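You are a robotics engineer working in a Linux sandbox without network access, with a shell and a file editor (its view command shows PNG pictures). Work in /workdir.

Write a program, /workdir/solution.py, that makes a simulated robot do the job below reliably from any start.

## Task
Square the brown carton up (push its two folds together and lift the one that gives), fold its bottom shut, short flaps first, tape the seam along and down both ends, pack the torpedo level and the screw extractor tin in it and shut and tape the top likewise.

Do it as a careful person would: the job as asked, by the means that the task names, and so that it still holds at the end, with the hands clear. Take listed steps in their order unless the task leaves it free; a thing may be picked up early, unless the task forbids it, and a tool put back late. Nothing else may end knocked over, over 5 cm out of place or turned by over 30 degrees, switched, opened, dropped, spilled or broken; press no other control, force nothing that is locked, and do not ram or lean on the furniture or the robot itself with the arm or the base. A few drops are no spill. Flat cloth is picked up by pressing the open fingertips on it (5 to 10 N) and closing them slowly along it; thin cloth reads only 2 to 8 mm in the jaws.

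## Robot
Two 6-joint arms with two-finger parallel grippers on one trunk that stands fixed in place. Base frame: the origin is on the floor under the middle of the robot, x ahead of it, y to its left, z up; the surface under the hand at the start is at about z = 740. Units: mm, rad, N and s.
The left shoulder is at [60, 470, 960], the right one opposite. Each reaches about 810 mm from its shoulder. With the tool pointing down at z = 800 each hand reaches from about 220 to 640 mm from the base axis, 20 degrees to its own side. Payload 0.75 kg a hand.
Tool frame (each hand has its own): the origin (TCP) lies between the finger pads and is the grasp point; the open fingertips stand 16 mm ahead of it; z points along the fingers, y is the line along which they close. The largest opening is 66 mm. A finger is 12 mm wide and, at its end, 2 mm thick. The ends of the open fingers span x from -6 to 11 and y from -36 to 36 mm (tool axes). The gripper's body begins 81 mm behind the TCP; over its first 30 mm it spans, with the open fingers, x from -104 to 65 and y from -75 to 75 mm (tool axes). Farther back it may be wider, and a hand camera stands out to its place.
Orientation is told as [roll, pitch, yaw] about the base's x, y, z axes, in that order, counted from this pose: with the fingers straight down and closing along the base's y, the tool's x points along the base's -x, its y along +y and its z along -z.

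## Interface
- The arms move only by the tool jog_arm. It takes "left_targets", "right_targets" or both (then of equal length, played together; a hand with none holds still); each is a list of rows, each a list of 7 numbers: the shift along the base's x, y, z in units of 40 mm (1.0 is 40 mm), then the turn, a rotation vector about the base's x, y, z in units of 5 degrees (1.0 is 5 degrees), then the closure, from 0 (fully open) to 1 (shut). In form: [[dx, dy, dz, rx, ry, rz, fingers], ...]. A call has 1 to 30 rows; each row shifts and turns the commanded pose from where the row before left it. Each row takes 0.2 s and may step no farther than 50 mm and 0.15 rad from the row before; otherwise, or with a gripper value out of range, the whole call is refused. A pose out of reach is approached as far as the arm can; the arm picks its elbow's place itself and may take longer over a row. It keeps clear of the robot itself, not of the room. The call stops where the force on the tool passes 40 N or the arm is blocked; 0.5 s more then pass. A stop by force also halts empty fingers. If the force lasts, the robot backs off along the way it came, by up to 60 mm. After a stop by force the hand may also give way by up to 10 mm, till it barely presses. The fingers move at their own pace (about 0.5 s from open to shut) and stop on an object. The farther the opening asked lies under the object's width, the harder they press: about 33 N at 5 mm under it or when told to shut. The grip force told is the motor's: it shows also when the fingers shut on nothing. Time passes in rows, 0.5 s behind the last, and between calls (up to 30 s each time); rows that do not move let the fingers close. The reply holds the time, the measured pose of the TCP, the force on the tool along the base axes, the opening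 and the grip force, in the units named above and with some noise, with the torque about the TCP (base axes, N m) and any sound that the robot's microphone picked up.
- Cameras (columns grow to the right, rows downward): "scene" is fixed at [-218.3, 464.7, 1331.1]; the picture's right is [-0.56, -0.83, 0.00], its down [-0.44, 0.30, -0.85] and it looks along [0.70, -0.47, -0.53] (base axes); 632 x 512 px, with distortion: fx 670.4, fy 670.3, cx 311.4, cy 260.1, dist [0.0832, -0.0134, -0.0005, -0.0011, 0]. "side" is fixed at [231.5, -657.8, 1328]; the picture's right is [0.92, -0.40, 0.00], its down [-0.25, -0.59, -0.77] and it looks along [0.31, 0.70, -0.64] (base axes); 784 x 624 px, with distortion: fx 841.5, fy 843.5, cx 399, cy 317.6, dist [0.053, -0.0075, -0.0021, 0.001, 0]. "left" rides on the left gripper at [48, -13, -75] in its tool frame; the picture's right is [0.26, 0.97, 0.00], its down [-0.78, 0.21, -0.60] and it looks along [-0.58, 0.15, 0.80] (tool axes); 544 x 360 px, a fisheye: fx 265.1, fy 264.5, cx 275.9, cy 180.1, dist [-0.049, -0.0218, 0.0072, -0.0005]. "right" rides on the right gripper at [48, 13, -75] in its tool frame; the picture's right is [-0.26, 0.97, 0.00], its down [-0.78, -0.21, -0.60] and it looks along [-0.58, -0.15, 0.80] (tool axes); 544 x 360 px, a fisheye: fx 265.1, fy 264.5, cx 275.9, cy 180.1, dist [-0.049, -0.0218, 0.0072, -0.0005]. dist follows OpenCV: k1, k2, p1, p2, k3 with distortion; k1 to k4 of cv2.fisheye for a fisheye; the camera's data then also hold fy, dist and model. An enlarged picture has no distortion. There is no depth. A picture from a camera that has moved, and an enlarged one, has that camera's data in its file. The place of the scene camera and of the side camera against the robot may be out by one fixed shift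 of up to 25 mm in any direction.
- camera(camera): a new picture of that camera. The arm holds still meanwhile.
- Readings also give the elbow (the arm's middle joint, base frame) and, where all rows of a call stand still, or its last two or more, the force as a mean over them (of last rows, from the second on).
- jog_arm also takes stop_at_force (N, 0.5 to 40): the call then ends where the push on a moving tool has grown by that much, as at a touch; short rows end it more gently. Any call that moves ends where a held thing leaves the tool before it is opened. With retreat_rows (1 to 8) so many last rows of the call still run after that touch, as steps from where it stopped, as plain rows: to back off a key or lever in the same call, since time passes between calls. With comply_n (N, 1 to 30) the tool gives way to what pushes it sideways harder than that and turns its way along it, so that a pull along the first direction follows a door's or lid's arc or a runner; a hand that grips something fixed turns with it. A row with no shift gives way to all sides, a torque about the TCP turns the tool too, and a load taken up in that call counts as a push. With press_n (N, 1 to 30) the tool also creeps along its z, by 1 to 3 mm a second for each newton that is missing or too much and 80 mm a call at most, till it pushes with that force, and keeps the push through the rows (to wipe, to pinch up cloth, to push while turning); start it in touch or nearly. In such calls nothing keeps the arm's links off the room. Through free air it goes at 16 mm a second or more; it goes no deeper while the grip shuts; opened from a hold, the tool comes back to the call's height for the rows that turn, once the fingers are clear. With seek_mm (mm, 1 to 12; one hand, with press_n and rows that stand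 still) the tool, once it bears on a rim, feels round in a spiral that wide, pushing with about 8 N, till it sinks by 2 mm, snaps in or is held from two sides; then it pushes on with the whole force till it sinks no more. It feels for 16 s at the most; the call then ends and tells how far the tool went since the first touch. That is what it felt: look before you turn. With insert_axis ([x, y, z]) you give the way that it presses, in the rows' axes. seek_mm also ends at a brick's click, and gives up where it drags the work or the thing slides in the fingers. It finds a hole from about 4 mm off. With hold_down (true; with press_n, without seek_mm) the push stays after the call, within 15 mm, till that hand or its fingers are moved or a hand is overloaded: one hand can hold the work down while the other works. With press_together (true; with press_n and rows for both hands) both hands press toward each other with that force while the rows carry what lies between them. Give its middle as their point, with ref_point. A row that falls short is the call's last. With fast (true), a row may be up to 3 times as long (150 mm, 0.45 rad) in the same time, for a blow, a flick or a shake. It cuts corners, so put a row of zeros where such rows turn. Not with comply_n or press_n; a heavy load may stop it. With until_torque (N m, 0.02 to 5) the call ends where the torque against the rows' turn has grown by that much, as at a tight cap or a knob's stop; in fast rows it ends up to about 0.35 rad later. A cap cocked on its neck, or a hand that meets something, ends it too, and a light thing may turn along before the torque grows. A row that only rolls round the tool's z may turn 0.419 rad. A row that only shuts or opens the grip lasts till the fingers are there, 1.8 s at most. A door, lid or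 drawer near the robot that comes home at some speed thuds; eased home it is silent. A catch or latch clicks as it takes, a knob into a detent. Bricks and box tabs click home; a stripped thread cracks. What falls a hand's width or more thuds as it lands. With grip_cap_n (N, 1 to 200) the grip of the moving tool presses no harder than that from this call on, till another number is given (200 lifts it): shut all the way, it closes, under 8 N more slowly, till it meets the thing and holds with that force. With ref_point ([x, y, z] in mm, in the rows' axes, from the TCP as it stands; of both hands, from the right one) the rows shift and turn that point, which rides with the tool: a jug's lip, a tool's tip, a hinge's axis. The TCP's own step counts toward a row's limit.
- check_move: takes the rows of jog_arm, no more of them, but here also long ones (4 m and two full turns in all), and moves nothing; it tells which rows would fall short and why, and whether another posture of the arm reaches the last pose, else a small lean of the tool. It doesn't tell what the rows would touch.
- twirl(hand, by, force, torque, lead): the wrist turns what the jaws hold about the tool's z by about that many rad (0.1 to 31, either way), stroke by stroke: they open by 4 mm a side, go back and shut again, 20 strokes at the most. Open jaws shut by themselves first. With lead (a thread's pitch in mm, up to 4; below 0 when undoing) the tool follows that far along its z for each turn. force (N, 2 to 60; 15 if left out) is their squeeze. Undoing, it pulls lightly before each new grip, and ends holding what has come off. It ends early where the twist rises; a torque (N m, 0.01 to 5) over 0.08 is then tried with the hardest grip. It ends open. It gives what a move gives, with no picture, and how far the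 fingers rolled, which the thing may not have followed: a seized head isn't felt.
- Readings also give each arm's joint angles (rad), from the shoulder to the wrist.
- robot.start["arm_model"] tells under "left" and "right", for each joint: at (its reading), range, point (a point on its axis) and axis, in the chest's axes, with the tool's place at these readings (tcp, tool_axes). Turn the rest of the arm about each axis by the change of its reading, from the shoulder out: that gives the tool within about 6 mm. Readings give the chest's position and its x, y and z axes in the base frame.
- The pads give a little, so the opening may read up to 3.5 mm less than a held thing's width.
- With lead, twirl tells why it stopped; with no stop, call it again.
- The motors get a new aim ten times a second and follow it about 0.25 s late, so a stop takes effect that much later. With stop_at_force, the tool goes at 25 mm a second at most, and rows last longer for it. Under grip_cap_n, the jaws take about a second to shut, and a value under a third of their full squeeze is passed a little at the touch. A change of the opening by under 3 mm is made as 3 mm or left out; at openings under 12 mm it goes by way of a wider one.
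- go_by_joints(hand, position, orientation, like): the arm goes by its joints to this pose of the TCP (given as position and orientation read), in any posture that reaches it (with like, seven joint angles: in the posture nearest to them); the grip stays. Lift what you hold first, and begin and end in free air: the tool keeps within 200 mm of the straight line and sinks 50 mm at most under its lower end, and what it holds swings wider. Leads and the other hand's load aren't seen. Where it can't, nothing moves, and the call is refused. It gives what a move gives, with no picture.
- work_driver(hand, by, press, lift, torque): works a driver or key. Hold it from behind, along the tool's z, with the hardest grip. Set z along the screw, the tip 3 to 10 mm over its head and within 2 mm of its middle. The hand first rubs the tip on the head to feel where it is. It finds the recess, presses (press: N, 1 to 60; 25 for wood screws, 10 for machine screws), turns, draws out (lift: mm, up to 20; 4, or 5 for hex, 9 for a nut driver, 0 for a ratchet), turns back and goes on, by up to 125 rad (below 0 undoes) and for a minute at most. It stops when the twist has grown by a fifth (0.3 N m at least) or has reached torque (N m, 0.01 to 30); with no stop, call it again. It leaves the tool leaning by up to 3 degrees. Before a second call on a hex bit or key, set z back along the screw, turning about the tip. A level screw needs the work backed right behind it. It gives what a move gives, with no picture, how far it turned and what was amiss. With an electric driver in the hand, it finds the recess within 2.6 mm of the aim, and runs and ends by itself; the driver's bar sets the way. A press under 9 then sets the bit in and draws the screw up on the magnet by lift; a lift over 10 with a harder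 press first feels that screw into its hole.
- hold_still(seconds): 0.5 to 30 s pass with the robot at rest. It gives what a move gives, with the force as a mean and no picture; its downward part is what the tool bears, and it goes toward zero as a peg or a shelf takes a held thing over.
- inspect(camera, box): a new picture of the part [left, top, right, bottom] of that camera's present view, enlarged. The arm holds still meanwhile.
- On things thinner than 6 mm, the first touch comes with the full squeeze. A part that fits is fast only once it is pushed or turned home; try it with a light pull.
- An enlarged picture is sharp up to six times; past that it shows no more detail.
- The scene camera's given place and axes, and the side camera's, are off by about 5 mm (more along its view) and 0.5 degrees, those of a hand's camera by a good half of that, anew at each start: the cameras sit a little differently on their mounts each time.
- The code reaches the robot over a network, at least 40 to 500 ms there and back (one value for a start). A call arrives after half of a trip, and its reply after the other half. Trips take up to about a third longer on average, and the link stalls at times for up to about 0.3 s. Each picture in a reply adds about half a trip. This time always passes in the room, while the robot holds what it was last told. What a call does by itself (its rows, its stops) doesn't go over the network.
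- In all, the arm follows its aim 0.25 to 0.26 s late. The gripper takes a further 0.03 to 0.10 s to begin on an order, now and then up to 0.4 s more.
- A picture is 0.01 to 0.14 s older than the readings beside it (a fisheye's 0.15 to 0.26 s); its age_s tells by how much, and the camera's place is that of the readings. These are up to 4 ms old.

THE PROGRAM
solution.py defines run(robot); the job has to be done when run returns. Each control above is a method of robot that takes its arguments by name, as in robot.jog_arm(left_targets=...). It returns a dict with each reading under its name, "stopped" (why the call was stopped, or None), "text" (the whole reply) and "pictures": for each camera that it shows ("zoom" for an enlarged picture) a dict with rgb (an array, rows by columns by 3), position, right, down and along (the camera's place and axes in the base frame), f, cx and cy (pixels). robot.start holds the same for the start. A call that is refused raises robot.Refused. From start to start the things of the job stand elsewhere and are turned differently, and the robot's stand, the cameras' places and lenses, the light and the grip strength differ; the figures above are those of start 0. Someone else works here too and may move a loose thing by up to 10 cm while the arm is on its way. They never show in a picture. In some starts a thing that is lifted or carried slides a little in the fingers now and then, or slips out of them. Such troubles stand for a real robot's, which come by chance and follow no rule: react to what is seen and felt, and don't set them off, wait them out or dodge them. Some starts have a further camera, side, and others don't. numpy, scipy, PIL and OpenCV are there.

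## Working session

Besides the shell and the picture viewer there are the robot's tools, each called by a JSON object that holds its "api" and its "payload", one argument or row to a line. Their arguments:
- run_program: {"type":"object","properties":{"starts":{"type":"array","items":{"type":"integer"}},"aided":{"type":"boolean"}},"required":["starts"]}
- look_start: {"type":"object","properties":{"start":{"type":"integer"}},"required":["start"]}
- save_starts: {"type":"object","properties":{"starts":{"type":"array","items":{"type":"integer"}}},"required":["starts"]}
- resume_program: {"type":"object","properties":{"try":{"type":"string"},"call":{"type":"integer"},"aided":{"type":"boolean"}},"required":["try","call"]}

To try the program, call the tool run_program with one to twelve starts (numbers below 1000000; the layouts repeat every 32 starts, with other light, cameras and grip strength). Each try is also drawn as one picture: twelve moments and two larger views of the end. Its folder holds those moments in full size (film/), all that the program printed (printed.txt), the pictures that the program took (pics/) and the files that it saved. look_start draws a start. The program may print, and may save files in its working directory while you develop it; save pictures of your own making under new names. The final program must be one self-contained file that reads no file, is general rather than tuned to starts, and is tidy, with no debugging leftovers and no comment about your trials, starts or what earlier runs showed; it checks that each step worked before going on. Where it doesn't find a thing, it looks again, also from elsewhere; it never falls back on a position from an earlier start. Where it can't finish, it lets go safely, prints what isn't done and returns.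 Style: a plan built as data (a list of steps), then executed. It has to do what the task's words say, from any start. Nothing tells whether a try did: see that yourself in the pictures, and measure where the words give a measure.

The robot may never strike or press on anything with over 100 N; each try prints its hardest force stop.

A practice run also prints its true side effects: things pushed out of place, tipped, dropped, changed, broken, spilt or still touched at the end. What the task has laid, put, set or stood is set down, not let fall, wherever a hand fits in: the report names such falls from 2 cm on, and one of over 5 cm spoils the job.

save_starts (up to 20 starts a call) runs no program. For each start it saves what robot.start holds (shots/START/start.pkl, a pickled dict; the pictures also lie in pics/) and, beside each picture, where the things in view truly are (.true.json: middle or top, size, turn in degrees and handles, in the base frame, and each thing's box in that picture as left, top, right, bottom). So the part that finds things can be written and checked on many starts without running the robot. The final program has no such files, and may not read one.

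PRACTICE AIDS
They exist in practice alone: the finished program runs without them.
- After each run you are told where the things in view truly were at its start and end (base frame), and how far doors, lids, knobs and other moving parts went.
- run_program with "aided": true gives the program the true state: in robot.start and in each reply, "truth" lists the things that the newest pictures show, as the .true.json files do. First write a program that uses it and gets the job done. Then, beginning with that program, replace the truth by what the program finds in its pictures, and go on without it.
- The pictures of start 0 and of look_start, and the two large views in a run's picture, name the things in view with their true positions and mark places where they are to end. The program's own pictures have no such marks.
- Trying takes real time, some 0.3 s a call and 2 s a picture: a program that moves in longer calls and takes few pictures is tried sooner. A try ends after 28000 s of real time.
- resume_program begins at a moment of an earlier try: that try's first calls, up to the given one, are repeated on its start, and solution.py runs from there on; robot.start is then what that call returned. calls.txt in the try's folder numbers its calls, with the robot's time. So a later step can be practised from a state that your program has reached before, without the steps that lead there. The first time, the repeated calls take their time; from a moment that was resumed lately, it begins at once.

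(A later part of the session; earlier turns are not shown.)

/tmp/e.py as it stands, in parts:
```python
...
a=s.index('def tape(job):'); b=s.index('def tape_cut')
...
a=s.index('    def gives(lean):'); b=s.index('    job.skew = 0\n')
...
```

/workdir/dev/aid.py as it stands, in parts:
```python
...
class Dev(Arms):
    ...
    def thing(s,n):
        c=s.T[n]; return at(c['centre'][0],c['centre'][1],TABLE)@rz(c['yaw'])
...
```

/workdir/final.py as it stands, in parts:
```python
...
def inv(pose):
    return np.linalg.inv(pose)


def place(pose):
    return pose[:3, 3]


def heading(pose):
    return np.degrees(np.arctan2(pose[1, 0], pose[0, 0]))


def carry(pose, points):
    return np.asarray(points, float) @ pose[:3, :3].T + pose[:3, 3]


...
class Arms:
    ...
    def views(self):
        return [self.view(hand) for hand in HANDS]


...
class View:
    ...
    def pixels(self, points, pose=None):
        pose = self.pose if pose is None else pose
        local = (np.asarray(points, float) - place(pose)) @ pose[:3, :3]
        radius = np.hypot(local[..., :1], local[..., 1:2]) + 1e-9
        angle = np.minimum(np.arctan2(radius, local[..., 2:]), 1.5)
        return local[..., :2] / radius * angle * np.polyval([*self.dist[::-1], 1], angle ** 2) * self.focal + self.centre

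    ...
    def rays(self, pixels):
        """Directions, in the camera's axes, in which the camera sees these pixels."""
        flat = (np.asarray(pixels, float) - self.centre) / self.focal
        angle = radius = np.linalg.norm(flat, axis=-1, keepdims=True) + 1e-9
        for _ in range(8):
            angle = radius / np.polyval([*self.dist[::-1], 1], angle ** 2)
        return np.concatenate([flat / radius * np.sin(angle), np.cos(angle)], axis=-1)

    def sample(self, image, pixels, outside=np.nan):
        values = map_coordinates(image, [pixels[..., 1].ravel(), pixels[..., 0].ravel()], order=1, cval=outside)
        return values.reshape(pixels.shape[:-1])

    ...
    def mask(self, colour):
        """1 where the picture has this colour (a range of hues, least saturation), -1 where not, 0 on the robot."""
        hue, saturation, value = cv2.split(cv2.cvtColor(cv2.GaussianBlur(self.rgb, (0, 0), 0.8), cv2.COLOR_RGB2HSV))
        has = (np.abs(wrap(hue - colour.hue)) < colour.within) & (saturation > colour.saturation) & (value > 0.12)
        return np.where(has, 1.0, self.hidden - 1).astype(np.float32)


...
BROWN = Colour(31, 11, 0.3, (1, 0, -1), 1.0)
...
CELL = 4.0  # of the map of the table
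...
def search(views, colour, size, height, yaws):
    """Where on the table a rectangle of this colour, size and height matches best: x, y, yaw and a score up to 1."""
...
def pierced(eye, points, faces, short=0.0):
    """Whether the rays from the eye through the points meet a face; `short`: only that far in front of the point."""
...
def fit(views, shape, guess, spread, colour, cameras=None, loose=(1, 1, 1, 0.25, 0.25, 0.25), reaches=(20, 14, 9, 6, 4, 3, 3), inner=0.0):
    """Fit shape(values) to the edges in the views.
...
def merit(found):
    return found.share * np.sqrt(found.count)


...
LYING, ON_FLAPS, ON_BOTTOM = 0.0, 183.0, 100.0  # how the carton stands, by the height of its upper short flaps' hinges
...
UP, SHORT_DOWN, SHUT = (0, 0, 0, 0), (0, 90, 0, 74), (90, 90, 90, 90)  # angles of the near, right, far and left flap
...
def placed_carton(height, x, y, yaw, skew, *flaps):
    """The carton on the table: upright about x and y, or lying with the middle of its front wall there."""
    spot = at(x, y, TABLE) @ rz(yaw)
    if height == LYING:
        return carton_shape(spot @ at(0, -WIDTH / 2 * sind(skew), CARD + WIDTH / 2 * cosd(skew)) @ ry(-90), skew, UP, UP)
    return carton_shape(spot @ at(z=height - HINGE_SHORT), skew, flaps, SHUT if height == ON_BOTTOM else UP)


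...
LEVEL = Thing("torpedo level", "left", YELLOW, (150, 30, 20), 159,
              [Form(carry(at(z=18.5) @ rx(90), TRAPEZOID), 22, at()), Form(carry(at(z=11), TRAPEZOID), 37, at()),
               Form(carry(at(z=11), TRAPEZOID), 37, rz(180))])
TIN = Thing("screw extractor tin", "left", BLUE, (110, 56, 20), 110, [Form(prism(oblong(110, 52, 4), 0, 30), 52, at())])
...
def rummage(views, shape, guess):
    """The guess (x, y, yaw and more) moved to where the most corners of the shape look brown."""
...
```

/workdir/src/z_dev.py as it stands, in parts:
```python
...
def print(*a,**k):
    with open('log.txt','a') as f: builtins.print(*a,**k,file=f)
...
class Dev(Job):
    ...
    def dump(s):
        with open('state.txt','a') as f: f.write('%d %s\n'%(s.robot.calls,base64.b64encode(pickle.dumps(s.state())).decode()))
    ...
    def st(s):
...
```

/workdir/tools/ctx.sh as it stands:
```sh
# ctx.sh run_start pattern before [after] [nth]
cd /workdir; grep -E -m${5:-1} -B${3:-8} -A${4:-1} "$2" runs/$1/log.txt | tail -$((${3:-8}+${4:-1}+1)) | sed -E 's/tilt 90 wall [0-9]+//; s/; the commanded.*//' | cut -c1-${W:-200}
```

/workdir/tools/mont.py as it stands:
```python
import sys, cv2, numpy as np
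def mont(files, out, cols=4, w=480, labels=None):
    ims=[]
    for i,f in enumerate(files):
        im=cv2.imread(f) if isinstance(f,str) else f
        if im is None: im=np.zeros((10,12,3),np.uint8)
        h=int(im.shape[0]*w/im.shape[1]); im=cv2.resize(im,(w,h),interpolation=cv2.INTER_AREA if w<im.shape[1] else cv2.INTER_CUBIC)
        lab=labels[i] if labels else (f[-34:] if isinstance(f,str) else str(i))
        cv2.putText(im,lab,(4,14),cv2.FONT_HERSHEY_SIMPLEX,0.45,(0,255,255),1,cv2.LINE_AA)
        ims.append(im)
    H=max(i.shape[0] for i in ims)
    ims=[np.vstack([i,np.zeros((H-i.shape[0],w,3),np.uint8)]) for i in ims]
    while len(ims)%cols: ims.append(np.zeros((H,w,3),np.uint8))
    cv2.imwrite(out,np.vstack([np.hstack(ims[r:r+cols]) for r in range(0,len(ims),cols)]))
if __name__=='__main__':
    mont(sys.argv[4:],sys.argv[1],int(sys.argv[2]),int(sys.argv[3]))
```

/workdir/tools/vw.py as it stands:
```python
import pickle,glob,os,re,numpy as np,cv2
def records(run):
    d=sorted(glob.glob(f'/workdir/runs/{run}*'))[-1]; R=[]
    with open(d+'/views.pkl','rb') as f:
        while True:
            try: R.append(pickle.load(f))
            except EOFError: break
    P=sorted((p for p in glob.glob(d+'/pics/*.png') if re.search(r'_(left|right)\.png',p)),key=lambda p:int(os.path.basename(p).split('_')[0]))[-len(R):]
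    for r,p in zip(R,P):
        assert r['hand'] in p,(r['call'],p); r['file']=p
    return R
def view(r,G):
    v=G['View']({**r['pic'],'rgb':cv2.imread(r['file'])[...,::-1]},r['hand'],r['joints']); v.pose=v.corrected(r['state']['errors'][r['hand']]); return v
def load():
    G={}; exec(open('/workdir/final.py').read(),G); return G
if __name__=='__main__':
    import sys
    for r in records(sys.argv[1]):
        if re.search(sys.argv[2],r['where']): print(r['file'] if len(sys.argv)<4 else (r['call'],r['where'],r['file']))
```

View /workdir/view/a.png

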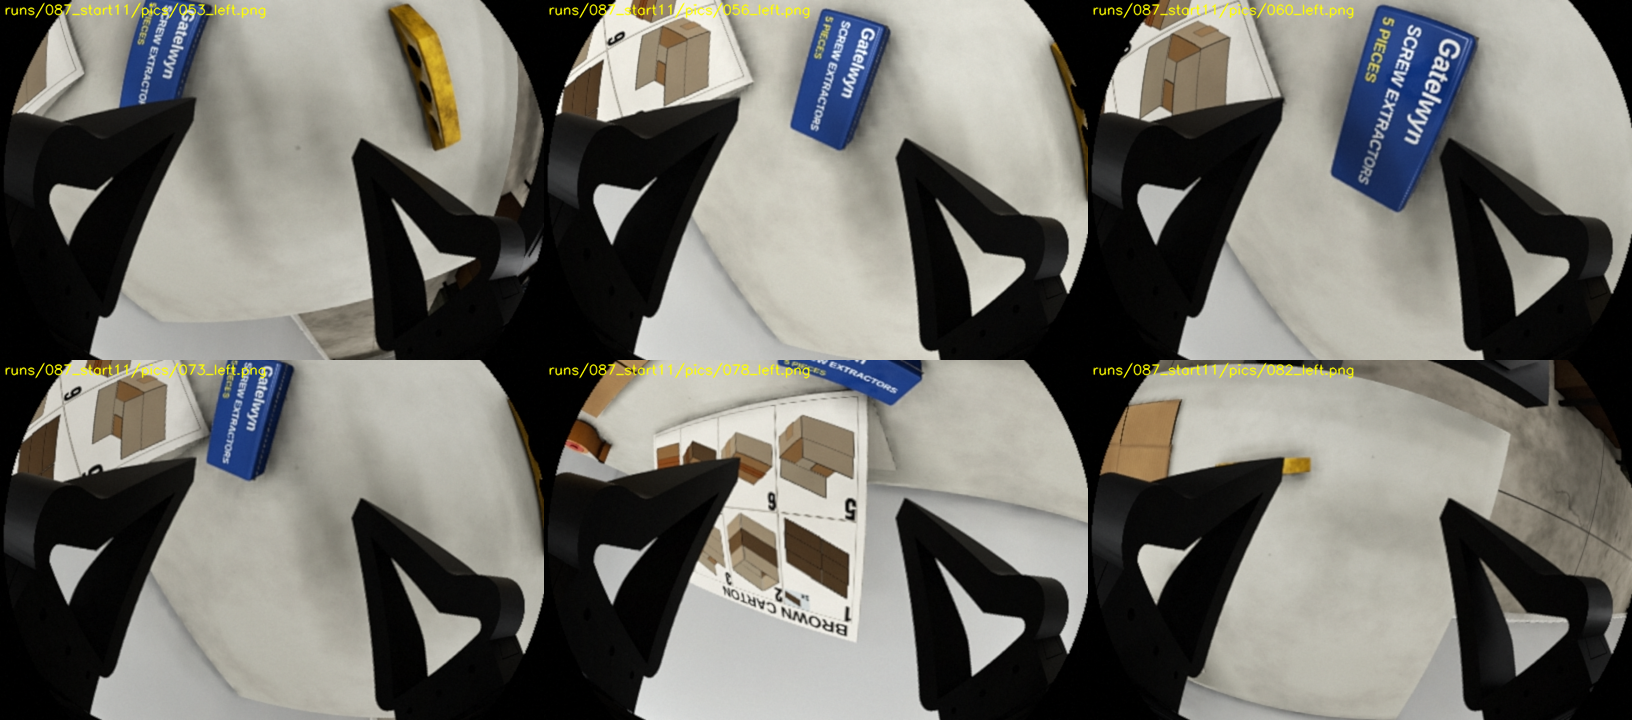

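```bash
cd /workdir && python3 - <<'E'
import sys; sys.path.insert(0,'tools')
import vw,subprocess,numpy as np
from itertools import product
G=vw.load(); globals().update({k:v for k,v in G.items() if not k.startswith('__')})
files=[]
for run in ['087_start13','087_start4','087_start1','087_start2','087_start6','087_start8','087_start9','087_start16','087_start17','087_start18']+['084_start%d'%s for s in (0,7,26,27,3,5,12,21,30)]:
    import glob
    d='/workdir/runs/'+run
    R=[];import pickle,re,os
    with open(d+'/views.pkl','rb') as f:
        while True:
            try: R.append(pickle.load(f))
            except EOFError: break
    P=sorted((p for p in glob.glob(d+'/pics/*.png') if re.search(r'_(left|right)\.png',p)),key=lambda p:int(os.path.basename(p).split('_')[0]))
    P=P[-len(R):]
    for r,p in zip(R[-len(P):],P): r['file']=p
    o=[]
    for r in R:
        if r['where'].endswith('packed:2') and not r['where'].startswith('pack:') and 'file' in r:
            v=vw.view(r,G); thing=TIN if r['state']['index']==16 else LEVEL
            floor = np.array(list(product(np.arange(-80, 81, CELL), np.arange(-116, 117, CELL), [20])))
            area=(v.sample(v.mask(thing.colour), v.pixels(carry(r['state']['carton'], floor)), 0.0) > 0).sum() * CELL ** 2
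            t=r['T'].get(thing.name)
            loc=carry(inv(r['state']['carton']),t['centre']).round() if t else None
            o.append('%s %.2f %s'%(thing.name[-5:],area/thing.mark[0]/thing.mark[1],loc))
            if run in('087_start13','087_start4') or area/thing.mark[0]/thing.mark[1]<0.35: files.append(r['file'])
    print(run,o)
subprocess.run(['python3','tools/mont.py','view/a.png','3','544']+files[:9])
E
```

```text
087_start13 ['r tin 0.37 [-30.  15.  22.]', 'level 0.10 [27. 12. 26.]']
087_start4 ['r tin 0.24 [-31.  16.  22.]', 'r tin 0.23 [-32.  17.  22.]', 'r tin 0.28 [-31.  17.  22.]', 'level 0.50 [27. 14. 26.]']
087_start1 ['r tin 0.38 [-34.  12.  22.]', 'level 0.49 [24.  9. 26.]']
087_start2 ['r tin 0.52 [-29.  16.  21.]', 'level 0.42 [31. 18. 26.]']
087_start6 ['r tin 0.44 [-33.  15.  21.]', 'level 0.47 [25. 16. 26.]']
087_start8 ['r tin 0.50 [-32.  17.  21.]', 'level 0.39 [24. 15. 26.]']
087_start9 ['r tin 0.48 [-30.  16.  22.]', 'level 0.52 [27. 18. 26.]']
087_start16 ['r tin 0.34 [-42.  14.  22.]', 'level 0.61 [18. 11. 26.]']
087_start17 ['r tin 0.42 [-37.  12.  22.]', 'level 0.49 [24.  9. 26.]']
087_start18 ['r tin 0.29 [-28.  16.  22.]', 'level 0.47 [32. 13. 26.]']
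084_start0 ['r tin 0.50 [-26.  14.  22.]', 'level 0.29 [34. 12. 26.]']
084_start7 ['r tin 0.42 [-20.  10.  22.]', 'level 0.44 [37. 11. 26.]']
084_start26 ['r tin 0.49 [-31.  20.  21.]', 'level 0.26 [28. 12. 26.]']
084_start27 ['r tin 0.56 [-35.  23.  22.]', 'level 0.46 [26. 16. 26.]']
084_start3 ['r tin 0.63 [-33.  17.  21.]', 'level 0.43 [26. 16. 26.]']
084_start5 ['r tin 0.30 [-32.  12.  22.]', 'level 0.50 [27. 18. 26.]']
084_start12 ['r tin 0.37 [-36.  13.  22.]', 'level 0.57 [24.  6. 26.]']
084_start21 ['r tin 0.49 [-29.  11.  22.]', 'level 0.50 [33.  9. 26.]']
084_start30 ['r tin 0.58 [-36.  27.  21.]', 'level 0.32 [27. 21. 26.]']
```

View /workdir/view/a.png

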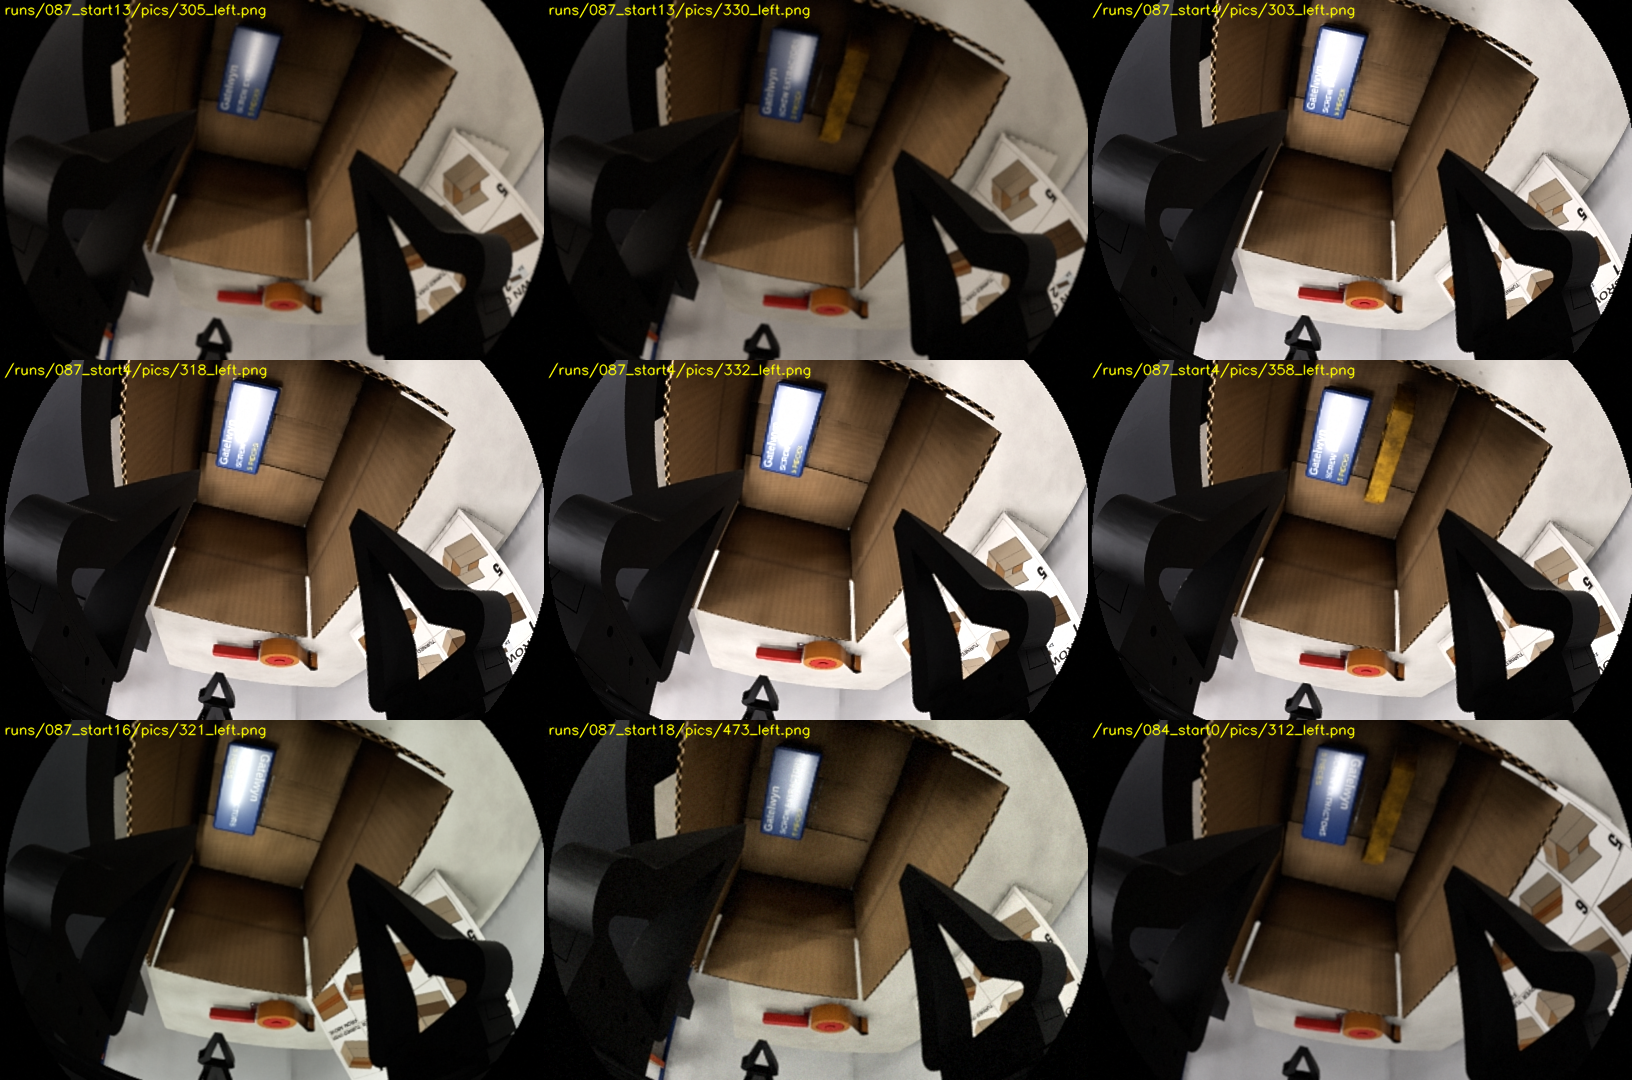

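```bash
cd /workdir && cat > tools/packcheck.py <<'E'
import sys; sys.path.insert(0,'tools')
import vw,subprocess,numpy as np,glob,pickle,re,os,cv2
from itertools import product
G=vw.load(); globals().update({k:v for k,v in G.items() if not k.startswith('__')})
def recs(d):
    R=[]
    with open(d+'/views.pkl','rb') as f:
        while True:
            try: R.append(pickle.load(f))
            except EOFError: break
    P=sorted((p for p in glob.glob(d+'/pics/*.png') if re.search(r'_(left|right)\.png',p)),key=lambda p:int(os.path.basename(p).split('_')[0]))[-len(R):]
    for r,p in zip(R[-len(P):],P): r['file']=p
    return [r for r in R if 'file' in r]
if __name__=='__main__':
  for d in sorted(sum((glob.glob('runs/%s_*'%k) for k in sys.argv[1:]),[])):
    o=[]
    for r in recs(d):
        if r['where'].endswith('packed:2'):
            v=vw.view(r,G)
            floor = np.array(list(product(np.arange(-80, 81, CELL), np.arange(-116, 117, CELL), [20])))
            px=v.pixels(carry(r['state']['carton'], floor))
            sm=cv2.GaussianBlur(v.rgb,(0,0),1.5)
            R,Gr,B=(v.sample(sm[...,k],px,np.nan)+0.003 for k in range(3))
            ok=~np.isnan(R)&(R+B>0.06); b=(B/R)[ok]; b0=np.median(b)
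            t=[(b>k).sum()*CELL**2/(110*52) for k in (0.85,)]
            l=[(b<k*b0).sum()*CELL**2/(159*22) for k in (0.5,0.6,)]
            inside=''.join(n[-3] if n in r['T'] and abs(carry(inv(r['state']['carton']),r['T'][n]['centre'])[:2]).max()<90 else '-' for n in (TIN.name,LEVEL.name))
            s='%s b0 %.2f t %.2f l %.2f %.2f'%(inside,b0,*t,*l)
            if not o or o[-1][:2]!=inside: o.append(s)
    print(d[5:],' | '.join(o))
E
python3 tools/packcheck.py 084 087
```

```text
084_start0 -- b0 0.46 t 0.00 l 0.12 0.51 | t- b0 0.48 t 1.19 l 0.04 0.32 | tv b0 0.47 t 1.23 l 1.17 1.43
084_start12 -- b0 0.54 t 0.00 l 0.40 0.68 | t- b0 0.54 t 1.19 l 0.08 0.35 | tv b0 0.52 t 1.21 l 1.21 1.67
084_start17 
084_start21 -- b0 0.47 t 0.00 l 0.02 0.27 | t- b0 0.46 t 1.24 l 0.00 0.31 | tv b0 0.44 t 1.24 l 1.11 1.24
084_start26 -- b0 0.49 t 0.00 l 0.28 0.71 | t- b0 0.49 t 1.13 l 0.07 0.40 | tv b0 0.46 t 1.19 l 1.14 1.64
084_start27 -- b0 0.48 t 0.00 l 0.15 0.42 | t- b0 0.50 t 1.16 l 0.05 0.32 | tv b0 0.47 t 1.15 l 1.11 1.48
084_start3 -- b0 0.49 t 0.00 l 0.18 0.59 | t- b0 0.49 t 1.17 l 0.18 0.44 | tv b0 0.48 t 1.19 l 1.22 1.62
084_start30 -- b0 0.45 t 0.00 l 0.14 0.64 | t- b0 0.44 t 1.18 l 0.19 0.63 | tv b0 0.40 t 1.20 l 1.14 1.52
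084_start5 -- b0 0.50 t 0.00 l 0.30 0.69 | t- b0 0.50 t 1.23 l 0.16 0.50 | tv b0 0.48 t 1.21 l 1.16 1.60
084_start7 -- b0 0.50 t 0.00 l 0.43 0.86 | t- b0 0.49 t 1.21 l 0.27 0.71 | tv b0 0.47 t 1.23 l 1.41 2.04
087_start1 -- b0 0.48 t 0.00 l 0.16 0.61 | t- b0 0.49 t 1.22 l 0.11 0.40 | tv b0 0.46 t 1.17 l 1.17 1.56
087_start11 
087_start13 -- b0 0.41 t 0.00 l 0.09 0.48 | t- b0 0.40 t 1.17 l 0.05 0.51 | tv b0 0.33 t 1.19 l 1.16 1.31
087_start15 
087_start16 -- b0 0.52 t 0.00 l 0.11 0.54 | t- b0 0.51 t 1.24 l 0.07 0.43 | tv b0 0.49 t 1.21 l 1.11 1.60
087_start17 -- b0 0.51 t 0.00 l 0.16 0.49 | t- b0 0.50 t 1.17 l 0.12 0.41 | tv b0 0.50 t 1.17 l 1.13 1.54
087_start18 -- b0 0.47 t 0.00 l 0.10 0.32 | t- b0 0.48 t 1.21 l 0.07 0.37 | tv b0 0.45 t 1.19 l 1.07 1.38
087_start2 -- b0 0.51 t 0.00 l 0.06 0.25 | t- b0 0.51 t 1.23 l 0.04 0.15 | tv b0 0.50 t 1.23 l 1.16 1.37
087_start4 -- b0 0.54 t 0.00 l 0.33 0.66 | t- b0 0.54 t 1.20 l 0.04 0.26 | tv b0 0.52 t 1.23 l 1.12 1.62
087_start6 -- b0 0.49 t 0.00 l 0.12 0.40 | t- b0 0.48 t 1.16 l 0.06 0.37 | tv b0 0.46 t 1.14 l 1.08 1.40
087_start8 -- b0 0.50 t 0.00 l 0.09 0.26 | t- b0 0.51 t 1.18 l 0.08 0.27 | tv b0 0.49 t 1.18 l 1.23 1.56
087_start9 -- b0 0.50 t 0.00 l 0.27 0.62 | t- b0 0.50 t 1.19 l 0.13 0.41 | tv b0 0.48 t 1.18 l 1.18 1.52
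```

```bash
cd /workdir && sed -i 's/t=\[(b>k).sum()\*CELL\*\*2\/(110\*52) for k in (0.85,)\]/t=[(b>k*b0).sum()*CELL**2\/(110*56) for k in (1.8,)]/; s/l=\[(b<k\*b0).sum()\*CELL\*\*2\/(159\*22) for k in (0.5,0.6,)\]/l=[(b<k*b0).sum()*CELL**2\/(150*30) for k in (0.35,0.42,)]/' tools/packcheck.py && python3 tools/packcheck.py 084 087 | cut -c1-130; W=210 tools/ctx.sh 087_start15 TROUBLE 32 2 1
```

```text
084_start0 -- b0 0.46 t 0.00 l 0.00 0.01 | t- b0 0.48 t 1.10 l 0.00 0.00 | tv b0 0.47 t 1.15 l 0.71 0.84
084_start12 -- b0 0.54 t 0.00 l 0.02 0.13 | t- b0 0.54 t 1.09 l 0.00 0.01 | tv b0 0.52 t 1.10 l 0.23 0.59
084_start17 
084_start21 -- b0 0.47 t 0.00 l 0.00 0.00 | t- b0 0.46 t 1.16 l 0.00 0.00 | tv b0 0.44 t 1.17 l 0.70 0.83
084_start26 -- b0 0.49 t 0.00 l 0.01 0.04 | t- b0 0.49 t 1.05 l 0.00 0.01 | tv b0 0.46 t 1.11 l 0.15 0.30
084_start27 -- b0 0.48 t 0.00 l 0.02 0.04 | t- b0 0.50 t 1.07 l 0.00 0.00 | tv b0 0.47 t 1.06 l 0.38 0.75
084_start3 -- b0 0.49 t 0.00 l 0.01 0.02 | t- b0 0.49 t 1.08 l 0.00 0.01 | tv b0 0.48 t 1.10 l 0.60 0.79
084_start30 -- b0 0.45 t 0.00 l 0.00 0.02 | t- b0 0.44 t 1.11 l 0.00 0.03 | tv b0 0.40 t 1.13 l 0.34 0.71
084_start5 -- b0 0.50 t 0.00 l 0.02 0.11 | t- b0 0.50 t 1.12 l 0.01 0.04 | tv b0 0.48 t 1.12 l 0.40 0.73
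084_start7 -- b0 0.50 t 0.00 l 0.07 0.17 | t- b0 0.49 t 1.10 l 0.00 0.04 | tv b0 0.47 t 1.15 l 0.32 0.75
087_start1 -- b0 0.48 t 0.00 l 0.00 0.03 | t- b0 0.49 t 1.13 l 0.00 0.01 | tv b0 0.46 t 1.09 l 0.36 0.73
087_start11 
087_start13 -- b0 0.41 t 0.00 l 0.00 0.01 | t- b0 0.40 t 1.15 l 0.00 0.00 | tv b0 0.33 t 1.19 l 0.60 0.80
087_start15 
087_start16 -- b0 0.52 t 0.00 l 0.00 0.00 | t- b0 0.51 t 1.11 l 0.00 0.00 | tv b0 0.49 t 1.10 l 0.25 0.56
087_start17 -- b0 0.51 t 0.00 l 0.00 0.02 | t- b0 0.50 t 1.08 l 0.00 0.01 | tv b0 0.50 t 1.09 l 0.25 0.68
087_start18 -- b0 0.47 t 0.00 l 0.00 0.01 | t- b0 0.48 t 1.12 l 0.00 0.01 | tv b0 0.45 t 1.12 l 0.37 0.73
087_start2 -- b0 0.51 t 0.00 l 0.01 0.02 | t- b0 0.51 t 1.13 l 0.00 0.00 | tv b0 0.50 t 1.14 l 0.42 0.76
087_start4 -- b0 0.54 t 0.00 l 0.00 0.05 | t- b0 0.54 t 1.08 l 0.00 0.00 | tv b0 0.52 t 1.10 l 0.15 0.43
087_start6 -- b0 0.49 t 0.00 l 0.00 0.03 | t- b0 0.48 t 1.07 l 0.00 0.00 | tv b0 0.46 t 1.06 l 0.30 0.72
087_start8 -- b0 0.50 t 0.00 l 0.00 0.01 | t- b0 0.51 t 1.08 l 0.00 0.01 | tv b0 0.49 t 1.09 l 0.43 0.78
087_start9 -- b0 0.50 t 0.00 l 0.00 0.05 | t- b0 0.50 t 1.09 l 0.00 0.00 | tv b0 0.48 t 1.09 l 0.55 0.82
STEP 10 take the tape gun for the bottom t=255/296
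m fetch_gun:1/take:8 #149 | r(465 -592 848) e(-8 3 5) F(10 -5 -5) w66
  find e gun (660 -589) 11 w22 ['0.74/69', '0.49/33', '0.35/28', '0.33/18', '0.36/37', '0.50/34'] err (-2 3) 0.3 tilt 0
m fetch_gun:1/take:14 #151 | r(470 -594 800) e(-1 0 2) F(2 -1 4) w66
m fetch_gun:1/take:15 #152 | r(472 -593 799) e(1 0 1) F(-9 3 5) w66
  again e gun (2 0 0) 0.69/52 err (-1 3) 0.4 tilt 0
m fetch_gun:1/take:20 #154 | r(471 -596 768) e(0 -2 0) F(-5 4 7) w52
m fetch_gun:1/take:23 #155 | r(471 -596 767) e(0 0 -1) F(-4 3 6) w22
m fetch_gun:7 #156 | r(468 -596 832) e(-3 0 -10) F(1 1 -13) w22
STEP 11 tape the bottom t=277/320
m tape:16 #157 | r(601 -399 1324) e(22 0 -9) F(2 0 -11) w22
m tape:16 #158 | r(499 -420 1175) e(-10 -1 3)(0 7 0) F(4 0 -9) w22
m tape:16 #159 | r(491 -189 1167) e(-2 1 5) F(-14 -8 -12) w22
  gun (-1 0 -2 44) 0.63/24 -> inhand (-1 0 22)(0 -6 0)
   true (344 -90) 58 z876  bottom 122 90 0 0 top 0 0 0 1 | inhand (4 0 23)(0 -7 0) roller (-27 -164 46) lean 6 side -6 steer 2 #160
m tape:20 #161 | r(513 -208 1060) e(-4 -3 0) F(2 0 3) w22
m tape:21 #162 | r(509 -199 1059) e(0 1 -1) F(3 0 2) w22
m tape:23 #163 | r(481 -176 1048) e(-15 15 -12)(-1 2 4) F(16 2 -6) w23
m tape:24 #164 | r(485 -172 1097) e(-11 19 -5)(0 1 3) F(6 -2 -13) w23
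m tape:26 #165 | r(481 -168 1149) e(-15 23 4)(2 2 3) F(-10 -6 -11) w22
m tape:27 #166 | r(476 -172 1135) e(6 2 -7) F(17 8 3) w22
m tape:28 #167 | r(464 -172 1104) e(-6 1 -20)(-1 3 0) F(8 6 5) w22
m tape:26 #168 | r(476 -172 1169) e(-20 19 12) F(-15 -6 -14) w22
m tape:27 #169 | r(471 -173 1153) e(0 1 0) F(17 7 3) w22
m tape:28 #170 | r(465 -176 1102) e(-5 -2 -22)(-1 4 -1) F(10 6 6) w22
m tape:31 #171 | r(390 -123 1088) e(-7 1 -32)(-4 3 1) F(14 9 0) w22
m tape:32 #172 | l(276 -26 1004) e(-1 -1 -4) F(4 -16 0) w66
m tape:33 #173 | l(358 22 995) e(1 2 6) F(-6 5 -1) w66
m tape:34 #174 | l(353 -9 985) e(4 0 40)(-5 -4 -1) F(6 1 29) w65
m tape:35 #175 | l(351 -10 983) e(1 -1 37)(-5 -4 -2) F(-4 8 35) w65
m tape:35 #176 | l(350 -10 982) e(1 -1 37)(-5 -4 -2) F(-4 9 34) w65
m tape:36 #177 | r(306 -66 1099) e(174 -136 29)(22 41 -2) F(3 5 2) w23 TEXT stopped in row 18 (left hand): the force on the tool passed its limit at 42 N (the readings are from after the
TROUBLE stopped in row 18 (left hand): the force on the tool passed its limit at 42 N (the readings are from after the stop); th
   true (372 -87) 7 z876  bottom 71 91 -3 3 top 0 0 2 0 | inhand (12 7 20)(-3 -4 2) roller (-66 11 -30) lean 10 side -3 steer -53 #178
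Trouble in the step 'tape the bottom': stopped in row 18 (left hand): the force on the tool passed its limit at 42 N (the readings are from after the stop)
```

```bash
cd /workdir && sed -n '/STEP 7/,/STEP 10/p' runs/087_start15/log.txt | cut -c1-200 | head -52; python3 - <<'E'
import sys; sys.path.insert(0,'/workdir/tools')
from packcheck import *
R=[r for r in recs('runs/087_start15') if r['state']['index'] in (8,9)][:8]
print([(r['call'],r['where']) for r in R])
subprocess.run(['python3','tools/mont.py','view/a.png','4','420']+[r['file'] for r in R])
E
```

```text
STEP 7 fold the bottom's short flaps t=196/222
m short_flaps:12 #113 | l(406 80 938) e(6 2 4) F(-11 25 1) w66 | r(405 -122 934) e(5 -4 0) F(-11 -24 1) w66
m short_flaps:14 #114 | l(400 86 937) e(0 -4 3) F(10 -11 3) w66 | r(400 -128 933) e(0 2 -1) F(10 10 2) w66
m short_flaps:15 #115 | l(399 88 896) e(-1 2 0) F(2 -2 9) w66 | r(399 -141 895) e(-1 1 2) F(-10 -6 2) w66
m short_flaps:16 #116 | l(401 81 894) e(1 5 -1) F(-11 12 2) w66 | r(401 -133 894) e(1 -2 1) F(-11 -9 2) w66
m short_flaps:18 #117 | r(404 -140 891) e(4 -8 -2) F(-1 0 1) w26 TEXT stopped in row 3 (right hand): the held thing left the tool; the commanded pose is now the measured one
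m short_flaps:19 #118 | r(403 -139 891) e(-1 1 0) F(-2 -2 0) w66
m short_flaps:20 #119 | l(400 90 895) e(0 4 0) F(13 -15 -1) w66 | r(398 -140 888) e(-2 2 -5) F(13 14 -2) w66
m short_flaps:21 #120 | l(405 100 978) e(5 6 -3) F(-2 -1 -7) w66 | r(403 -132 975) e(3 2 -6) F(0 2 -8) w66
m short_flaps_down:1 #121 | l(401 103 1033) e(1 -1 2) F(-2 1 -8) w66 | r(401 -143 1032) e(1 2 1) F(2 2 -6) w66
  see short_flaps_down:1 (409 -17 -1 2 0 92 -1 77) share 0.77 [0.73 0.82] n 219
   true (408 -17) -1 z876 tilt 90 wall 88 bottom 75 90 0 0 top 0 0 0 1 #123
STEP 8 turn the carton to tape its bottom t=214/244
m swivel:2/stands_at:1 #124 | l(410 109 1035) e(-1 1 3) F(-13 11 -6) w66 | r(405 -144 1035) e(-1 -2 4) F(-11 -8 -5) w66
  see swivel:2/stands_at:1 (408 -17 -1 2 0 92 0 77) share 0.85 [0.86 0.84] n 216
   true (408 -17) -1 z876 tilt 90 wall 88 bottom 75 90 0 0 top 0 0 0 1 #126
m swivel:5 #127 | l(406 98 938) e(-4 2 1) F(4 -3 6) w66 | r(402 -130 937) e(-4 -2 0) F(3 0 7) w66
m swivel:6/clamp:1 #128 | l(414 84 936) e(3 2 -1) F(-13 16 -1) w66 | r(410 -117 937) e(3 -3 0) F(-12 -14 0) w66
m swivel:6/clamp:3 #129 | l(414 84 936) e(4 3 -1) F(-12 21 0) w66 | r(411 -117 937) e(4 -2 0) F(-4 -14 3) w66
m swivel:6/clamp:3 #130 | l(415 84 936) e(4 2 -1) F(-1 17 5) w66 | r(411 -117 937) e(4 -2 0) F(-11 -23 2) w66
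m swivel:9 #131 | l(373 45 936) e(4 2 -4) F(8 -1 4) w66 | r(436 -145 937) e(4 -3 -3) F(-10 -22 -2) w66
m swivel:9 #132 | l(331 -8 936) e(1 -1 -4) F(-18 29 -3) w66 | r(459 -161 938) e(4 -3 -3) F(-7 -20 -2) w66
m swivel:9 #133 | l(301 -67 936) e(1 -1 -4) F(-18 29 -3) w66 | r(475 -165 938) e(4 -2 -2) F(-9 -18 -4) w66
m swivel:11 #134 | l(293 -59 928) e(3 1 -9) F(7 -22 2) w66 | r(485 -166 936) e(3 1 -1) F(-4 -2 0) w66
m swivel:12 #135 | l(252 -72 1009) e(1 -2 6) F(-11 26 -8) w66 | r(508 -157 995) e(0 2 -8) F(9 5 -2) w66
m stands_at:1 #136 | l(275 -54 1023) e(-2 -2 -8) F(7 -26 6) w66 | r(512 -167 1030) e(0 -1 -1) F(22 12 6) w66
  see stands_at:1 (375 -113 59 0 47 80 62 74) share 0.58 [0.53 0.67] n 106 RUMMAGED 0.55
   true (377 -110) 60 z876 tilt 90 wall 88 bottom 75 90 0 0 top 0 0 0 1 #138
STEP 9 fold the bottom's long flaps t=238/274
m long_flaps:13 #139 | l(224 25 1054) e(0 0 8)(0 3 0) F(4 -15 4) w66 | r(453 -297 1070) e(3 0 6)(0 4 1) F(16 4 2) w66
  see long_flaps:13 (377 -113 59 0 61 85 85 74) share 0.57 [0.59 0.55] n 135 RUMMAGED 0.57
   true (377 -110) 60 z876 tilt 90 wall 88 bottom 75 90 0 0 top 0 0 0 1 #141
m long_flaps:15 #142 | l(310 -71 1035) e(1 0 0) F(-5 19 -6) w66
m long_flaps:16 #143 | l(316 -73 951) e(1 3 2) F(2 -4 7) w66
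m long_flaps:17 #144 | l(314 -67 926) e(-1 8 -22) F(1 1 5) w66
m long_flaps:17 #145 | l(312 -61 901) e(-3 14 -47)(5 2 0) F(2 -4 5) w66
  see long_flaps_down:1 (341 -93 56 1 93 89 93 90) share 0.54 [0.09 0.63] n 69 RUMMAGED 0.54
   true (344 -90) 58 z876 tilt 90 wall 88 bottom 119 90 0 0 top 0 0 0 1 #147
STEP 10 take the tape gun for the bottom t=255/296
[(125, 'swivel:2/stands_at:1'), (126, 'swivel:2/stands_at:1'), (137, 'stands_at:1'), (138, 'stands_at:1'), (140, 'long_flaps:13'), (141, 'long_flaps:13'), (146, 'long_flaps_down:1'), (147, 'long_flaps_down:1')]
```

View /workdir/view/a.png

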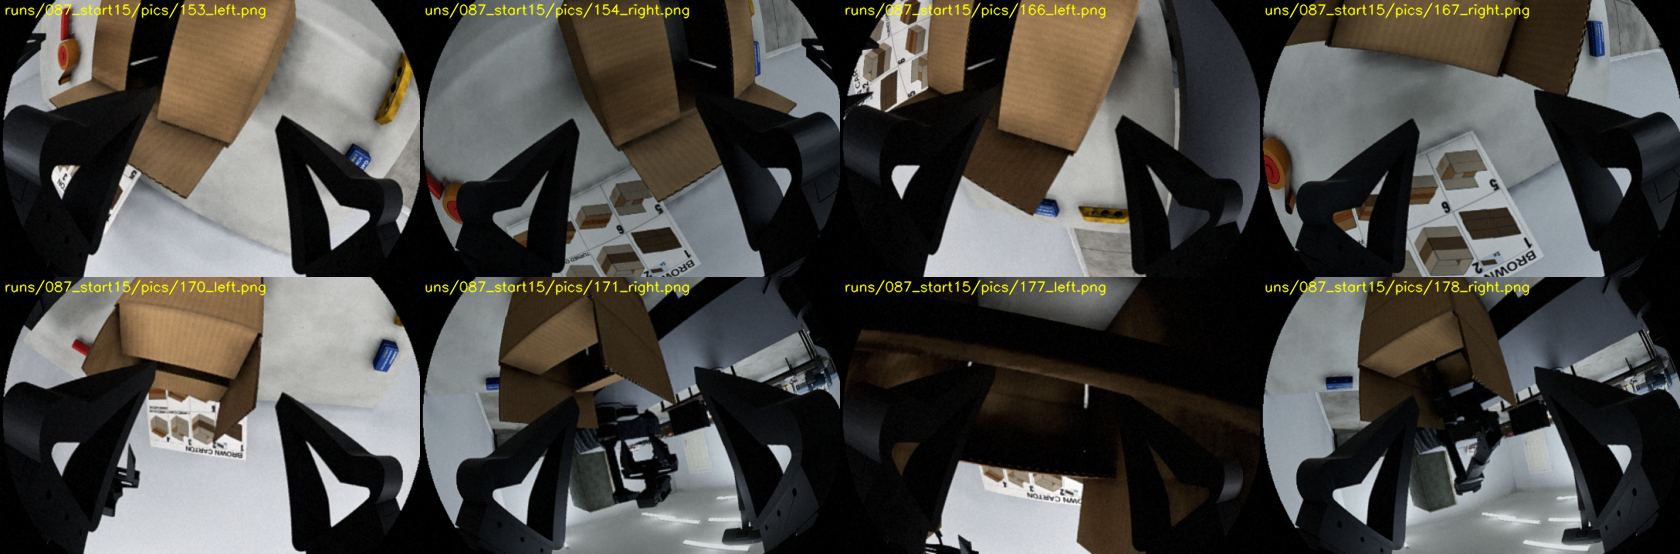

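```bash
cd /workdir && nproc && cat > tools/forms.py <<'E'
import sys,os; os.environ['OMP_NUM_THREADS']='1'; os.environ['OPENBLAS_NUM_THREADS']='1'; sys.path.insert(0,'tools')
from packcheck import *
from multiprocessing import Pool
cv2.setNumThreads(1)
def coverage(views, faces):
    total=0; brown=0
    for view in views:
        mask = view.mask(BROWN)[4::8, 4::8]
        pixels = np.stack(np.meshgrid(*(np.arange(4, size, 8) for size in view.rgb.shape[1::-1])), axis=-1).reshape(-1, 2)
        total += mask.ravel() @ pierced(place(view.pose), carry(view.pose, view.rays(pixels)), faces); brown+=(mask>0).sum()
    return total/brown
def one(a):
    d,rs=a; st=rs[0]['state']; views=[vw.view(r,G) for r in rs]; h=st['height']
    shape=lambda v:placed_carton(h,*v)
    fitted=lambda g:fit(views, shape, g, [20, 20, 6, 3, 10, 10, 10, 10], BROWN, inner=0.3)
    here=[*place(st['carton'])[:2], heading(st['carton'])]
    F=[fitted([*here,st['skew'],*st['flaps']])]+[fitted(rummage(views,shape,[*here,0,*f])) for f in (UP, SHORT_DOWN, (50, 90, 0, 74), (50, 90, 50, 74), SHUT)]
    C=[coverage(views,shape(f.values)) for f in F]
    T={**rs[0]['T'],**rs[1]['T']}; e='bottom' if h==ON_FLAPS else 'top'
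    tr=[round(T[f'{n} {e} flap']['now']) if f'{n} {e} flap' in T else -1 for n in ('front','right','back','left')]
    I=lambda v:' '.join('%d'%round(x) for x in v)
    bm=int(np.argmax([merit(f) for f in F])); bc=int(np.argmax(C))
    return dict(d=d[5:],call=rs[0]['call'],where=rs[0]['where'],true=tr,F=[(f.values,f.share,f.count) for f in F],C=C,bm=bm,bc=bc)
if __name__=='__main__':
    J=[]
    for d in sorted(sum((glob.glob('runs/%s'%k) for k in sys.argv[1:]),[])):
        R=recs(d)
        for a,b in zip(R,R[1:]):
            if a['hand']=='left' and b['hand']=='right' and b['call']==a['call']+1 and a['state']['height']>0 and re.search('stands_at|long_flaps|taped|short_flaps',a['where']) and not a['where'].startswith('swivel'): J.append((d,[a,b]))
    print(len(J))
    with Pool() as p: out=p.map(one,J,1)
    pickle.dump(out,open('dev/forms.pkl','wb'))
E
time timeout 570 python3 tools/forms.py 087_start15 087_start13 087_start18 087_start2 087_start4 087_start6 084_start0 084_start26
```

```text
2
94
real	1m21.590s
user	2m38.635s
sys	0m0.782s
```

```bash
cd /workdir && cat > tools/forms2.py <<'E'
import pickle,numpy as np
O=pickle.load(open('dev/forms.pkl','rb'))
I=lambda v:' '.join('%d'%round(x) for x in v)
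def ok(v,t): return all(abs(v[4+k]-t[k])<25 for k in (0,2) if t[k]>=0)
n=0
for o in O:
    F=o['F']; a,b,c=ok(F[0][0],o['true']),ok(F[o['bm']][0],o['true']),ok(F[o['bc']][0],o['true'])
    if not(a and b and c) or F[0][1]<0.6 or o['C'][0]<max(o['C'])-0.08:
        n+=1; print(o['d'],o['call'],o['where'][:16],'true',o['true'],int(a),int(b),int(c),'first %.2f/%.2f'%(F[0][1],o['C'][0]),'| merit',I(F[o['bm']][0][4:]),'%.2f/%.2f'%(F[o['bm']][1],o['C'][o['bm']]),'| cov',I(F[o['bc']][0][4:]),'%.2f/%.2f'%(F[o['bc']][1],o['C'][o['bc']]))
print(n,len(O)); 
good=[o['C'][0] for o in O if ok(o['F'][0][0],o['true'])]; print(np.percentile(good,[0,5,25,50,75]).round(2))
bad=[max([c for f,c in zip(o['F'],o['C']) if not ok(f[0],o['true'])]+[-1])/max(o['C']) for o in O]; print(np.percentile(bad,[50,75,90,95,100]).round(2))
E
python3 tools/forms2.py
```

```text
084_start0 123 stands_at:1 true [0, 88, 0, 73] 1 1 1 first 0.57/0.85 | merit 0 86 -2 73 0.57/0.85 | cov 0 86 -2 73 0.57/0.85
084_start0 203 stands_at:1 true [90, 90, 90, 90] 0 0 0 first 0.67/0.82 | merit 87 92 64 90 0.67/0.82 | cov 87 92 64 90 0.67/0.82
084_start0 287 short_flaps_down true [0, 89, 0, 74] 1 0 0 first 0.72/0.84 | merit 92 90 93 77 0.83/0.64 | cov 92 91 -7 77 0.74/0.84
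084_start26 219 stands_at:1 true [90, 90, 90, 90] 0 1 1 first 0.66/0.87 | merit 87 83 88 82 0.82/0.89 | cov 87 83 88 82 0.82/0.89
084_start26 302 short_flaps_down true [0, 88, 0, 72] 1 0 0 first 0.81/0.89 | merit 91 89 -1 75 0.81/0.89 | cov 91 89 -1 75 0.81/0.89
087_start13 137 stands_at:1 true [0, 87, 0, 76] 1 0 1 first 0.63/0.82 | merit 46 85 -3 75 0.63/0.80 | cov 0 87 -2 76 0.63/0.82
087_start15 122 short_flaps_down true [0, 90, 0, 75] 1 0 1 first 0.77/0.90 | merit 90 91 0 76 0.78/0.89 | cov 0 92 -1 77 0.77/0.90
087_start15 137 stands_at:1 true [0, 90, 0, 75] 1 0 1 first 0.55/0.84 | merit 47 80 62 74 0.58/0.59 | cov 0 88 -3 73 0.55/0.84
087_start15 140 long_flaps:13 true [0, 90, 0, 75] 0 0 1 first 0.57/0.73 | merit 61 85 85 74 0.57/0.73 | cov -2 96 14 72 0.43/0.87
087_start15 146 long_flaps_down: true [0, 90, 0, 119] 0 0 1 first 0.54/0.54 | merit 93 89 93 90 0.54/0.54 | cov -1 90 3 74 0.45/0.55
087_start18 152 stands_at:1 true [0, 89, 0, 73] 1 0 1 first 0.55/0.82 | merit 52 86 -3 72 0.64/0.81 | cov 11 88 -3 70 0.55/0.82
087_start18 155 long_flaps:13 true [0, 89, 0, 73] 0 1 1 first 0.54/0.85 | merit 0 88 -3 72 0.73/0.90 | cov 0 88 -3 72 0.73/0.90
087_start18 379 stands_at:1 true [90, 90, 90, 90] 0 1 1 first 0.61/0.87 | merit 88 84 88 90 0.78/0.90 | cov 88 84 88 90 0.78/0.90
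087_start18 475 stands_at:1 true [0, 89, 1, 72] 1 0 1 first 0.60/0.91 | merit 92 86 0 74 0.67/0.89 | cov -2 88 -1 74 0.60/0.91
087_start2 147 stands_at:1 true [0, 89, 0, 74] 1 0 1 first 0.67/0.83 | merit 91 90 91 75 0.69/0.59 | cov 0 88 -3 74 0.67/0.83
087_start2 303 stands_at:1 true [90, 90, 90, 90] 0 1 1 first 0.63/0.82 | merit 87 81 92 84 0.78/0.85 | cov 87 81 92 84 0.78/0.85
087_start2 388 short_flaps_down true [1, 87, 1, 73] 1 0 1 first 0.78/0.84 | merit 93 89 94 76 0.82/0.65 | cov 0 89 0 75 0.78/0.84
087_start4 221 stands_at:1 true [90, 90, 90, 90] 0 0 0 first 0.60/0.86 | merit 86 81 65 81 0.60/0.86 | cov 86 81 65 81 0.60/0.86
087_start4 332 short_flaps_down true [0, 87, 0, 74] 1 0 1 first 0.83/0.87 | merit 91 89 -1 75 0.85/0.87 | cov 0 89 -1 75 0.83/0.87
087_start6 223 stands_at:1 true [90, 90, 90, 90] 0 0 0 first 0.62/0.85 | merit 87 92 65 83 0.62/0.85 | cov 87 92 65 83 0.62/0.85
20 94
[0.77 0.82 0.86 0.89 0.93]
[0.94 0.98 1.   1.   1.  ]
```

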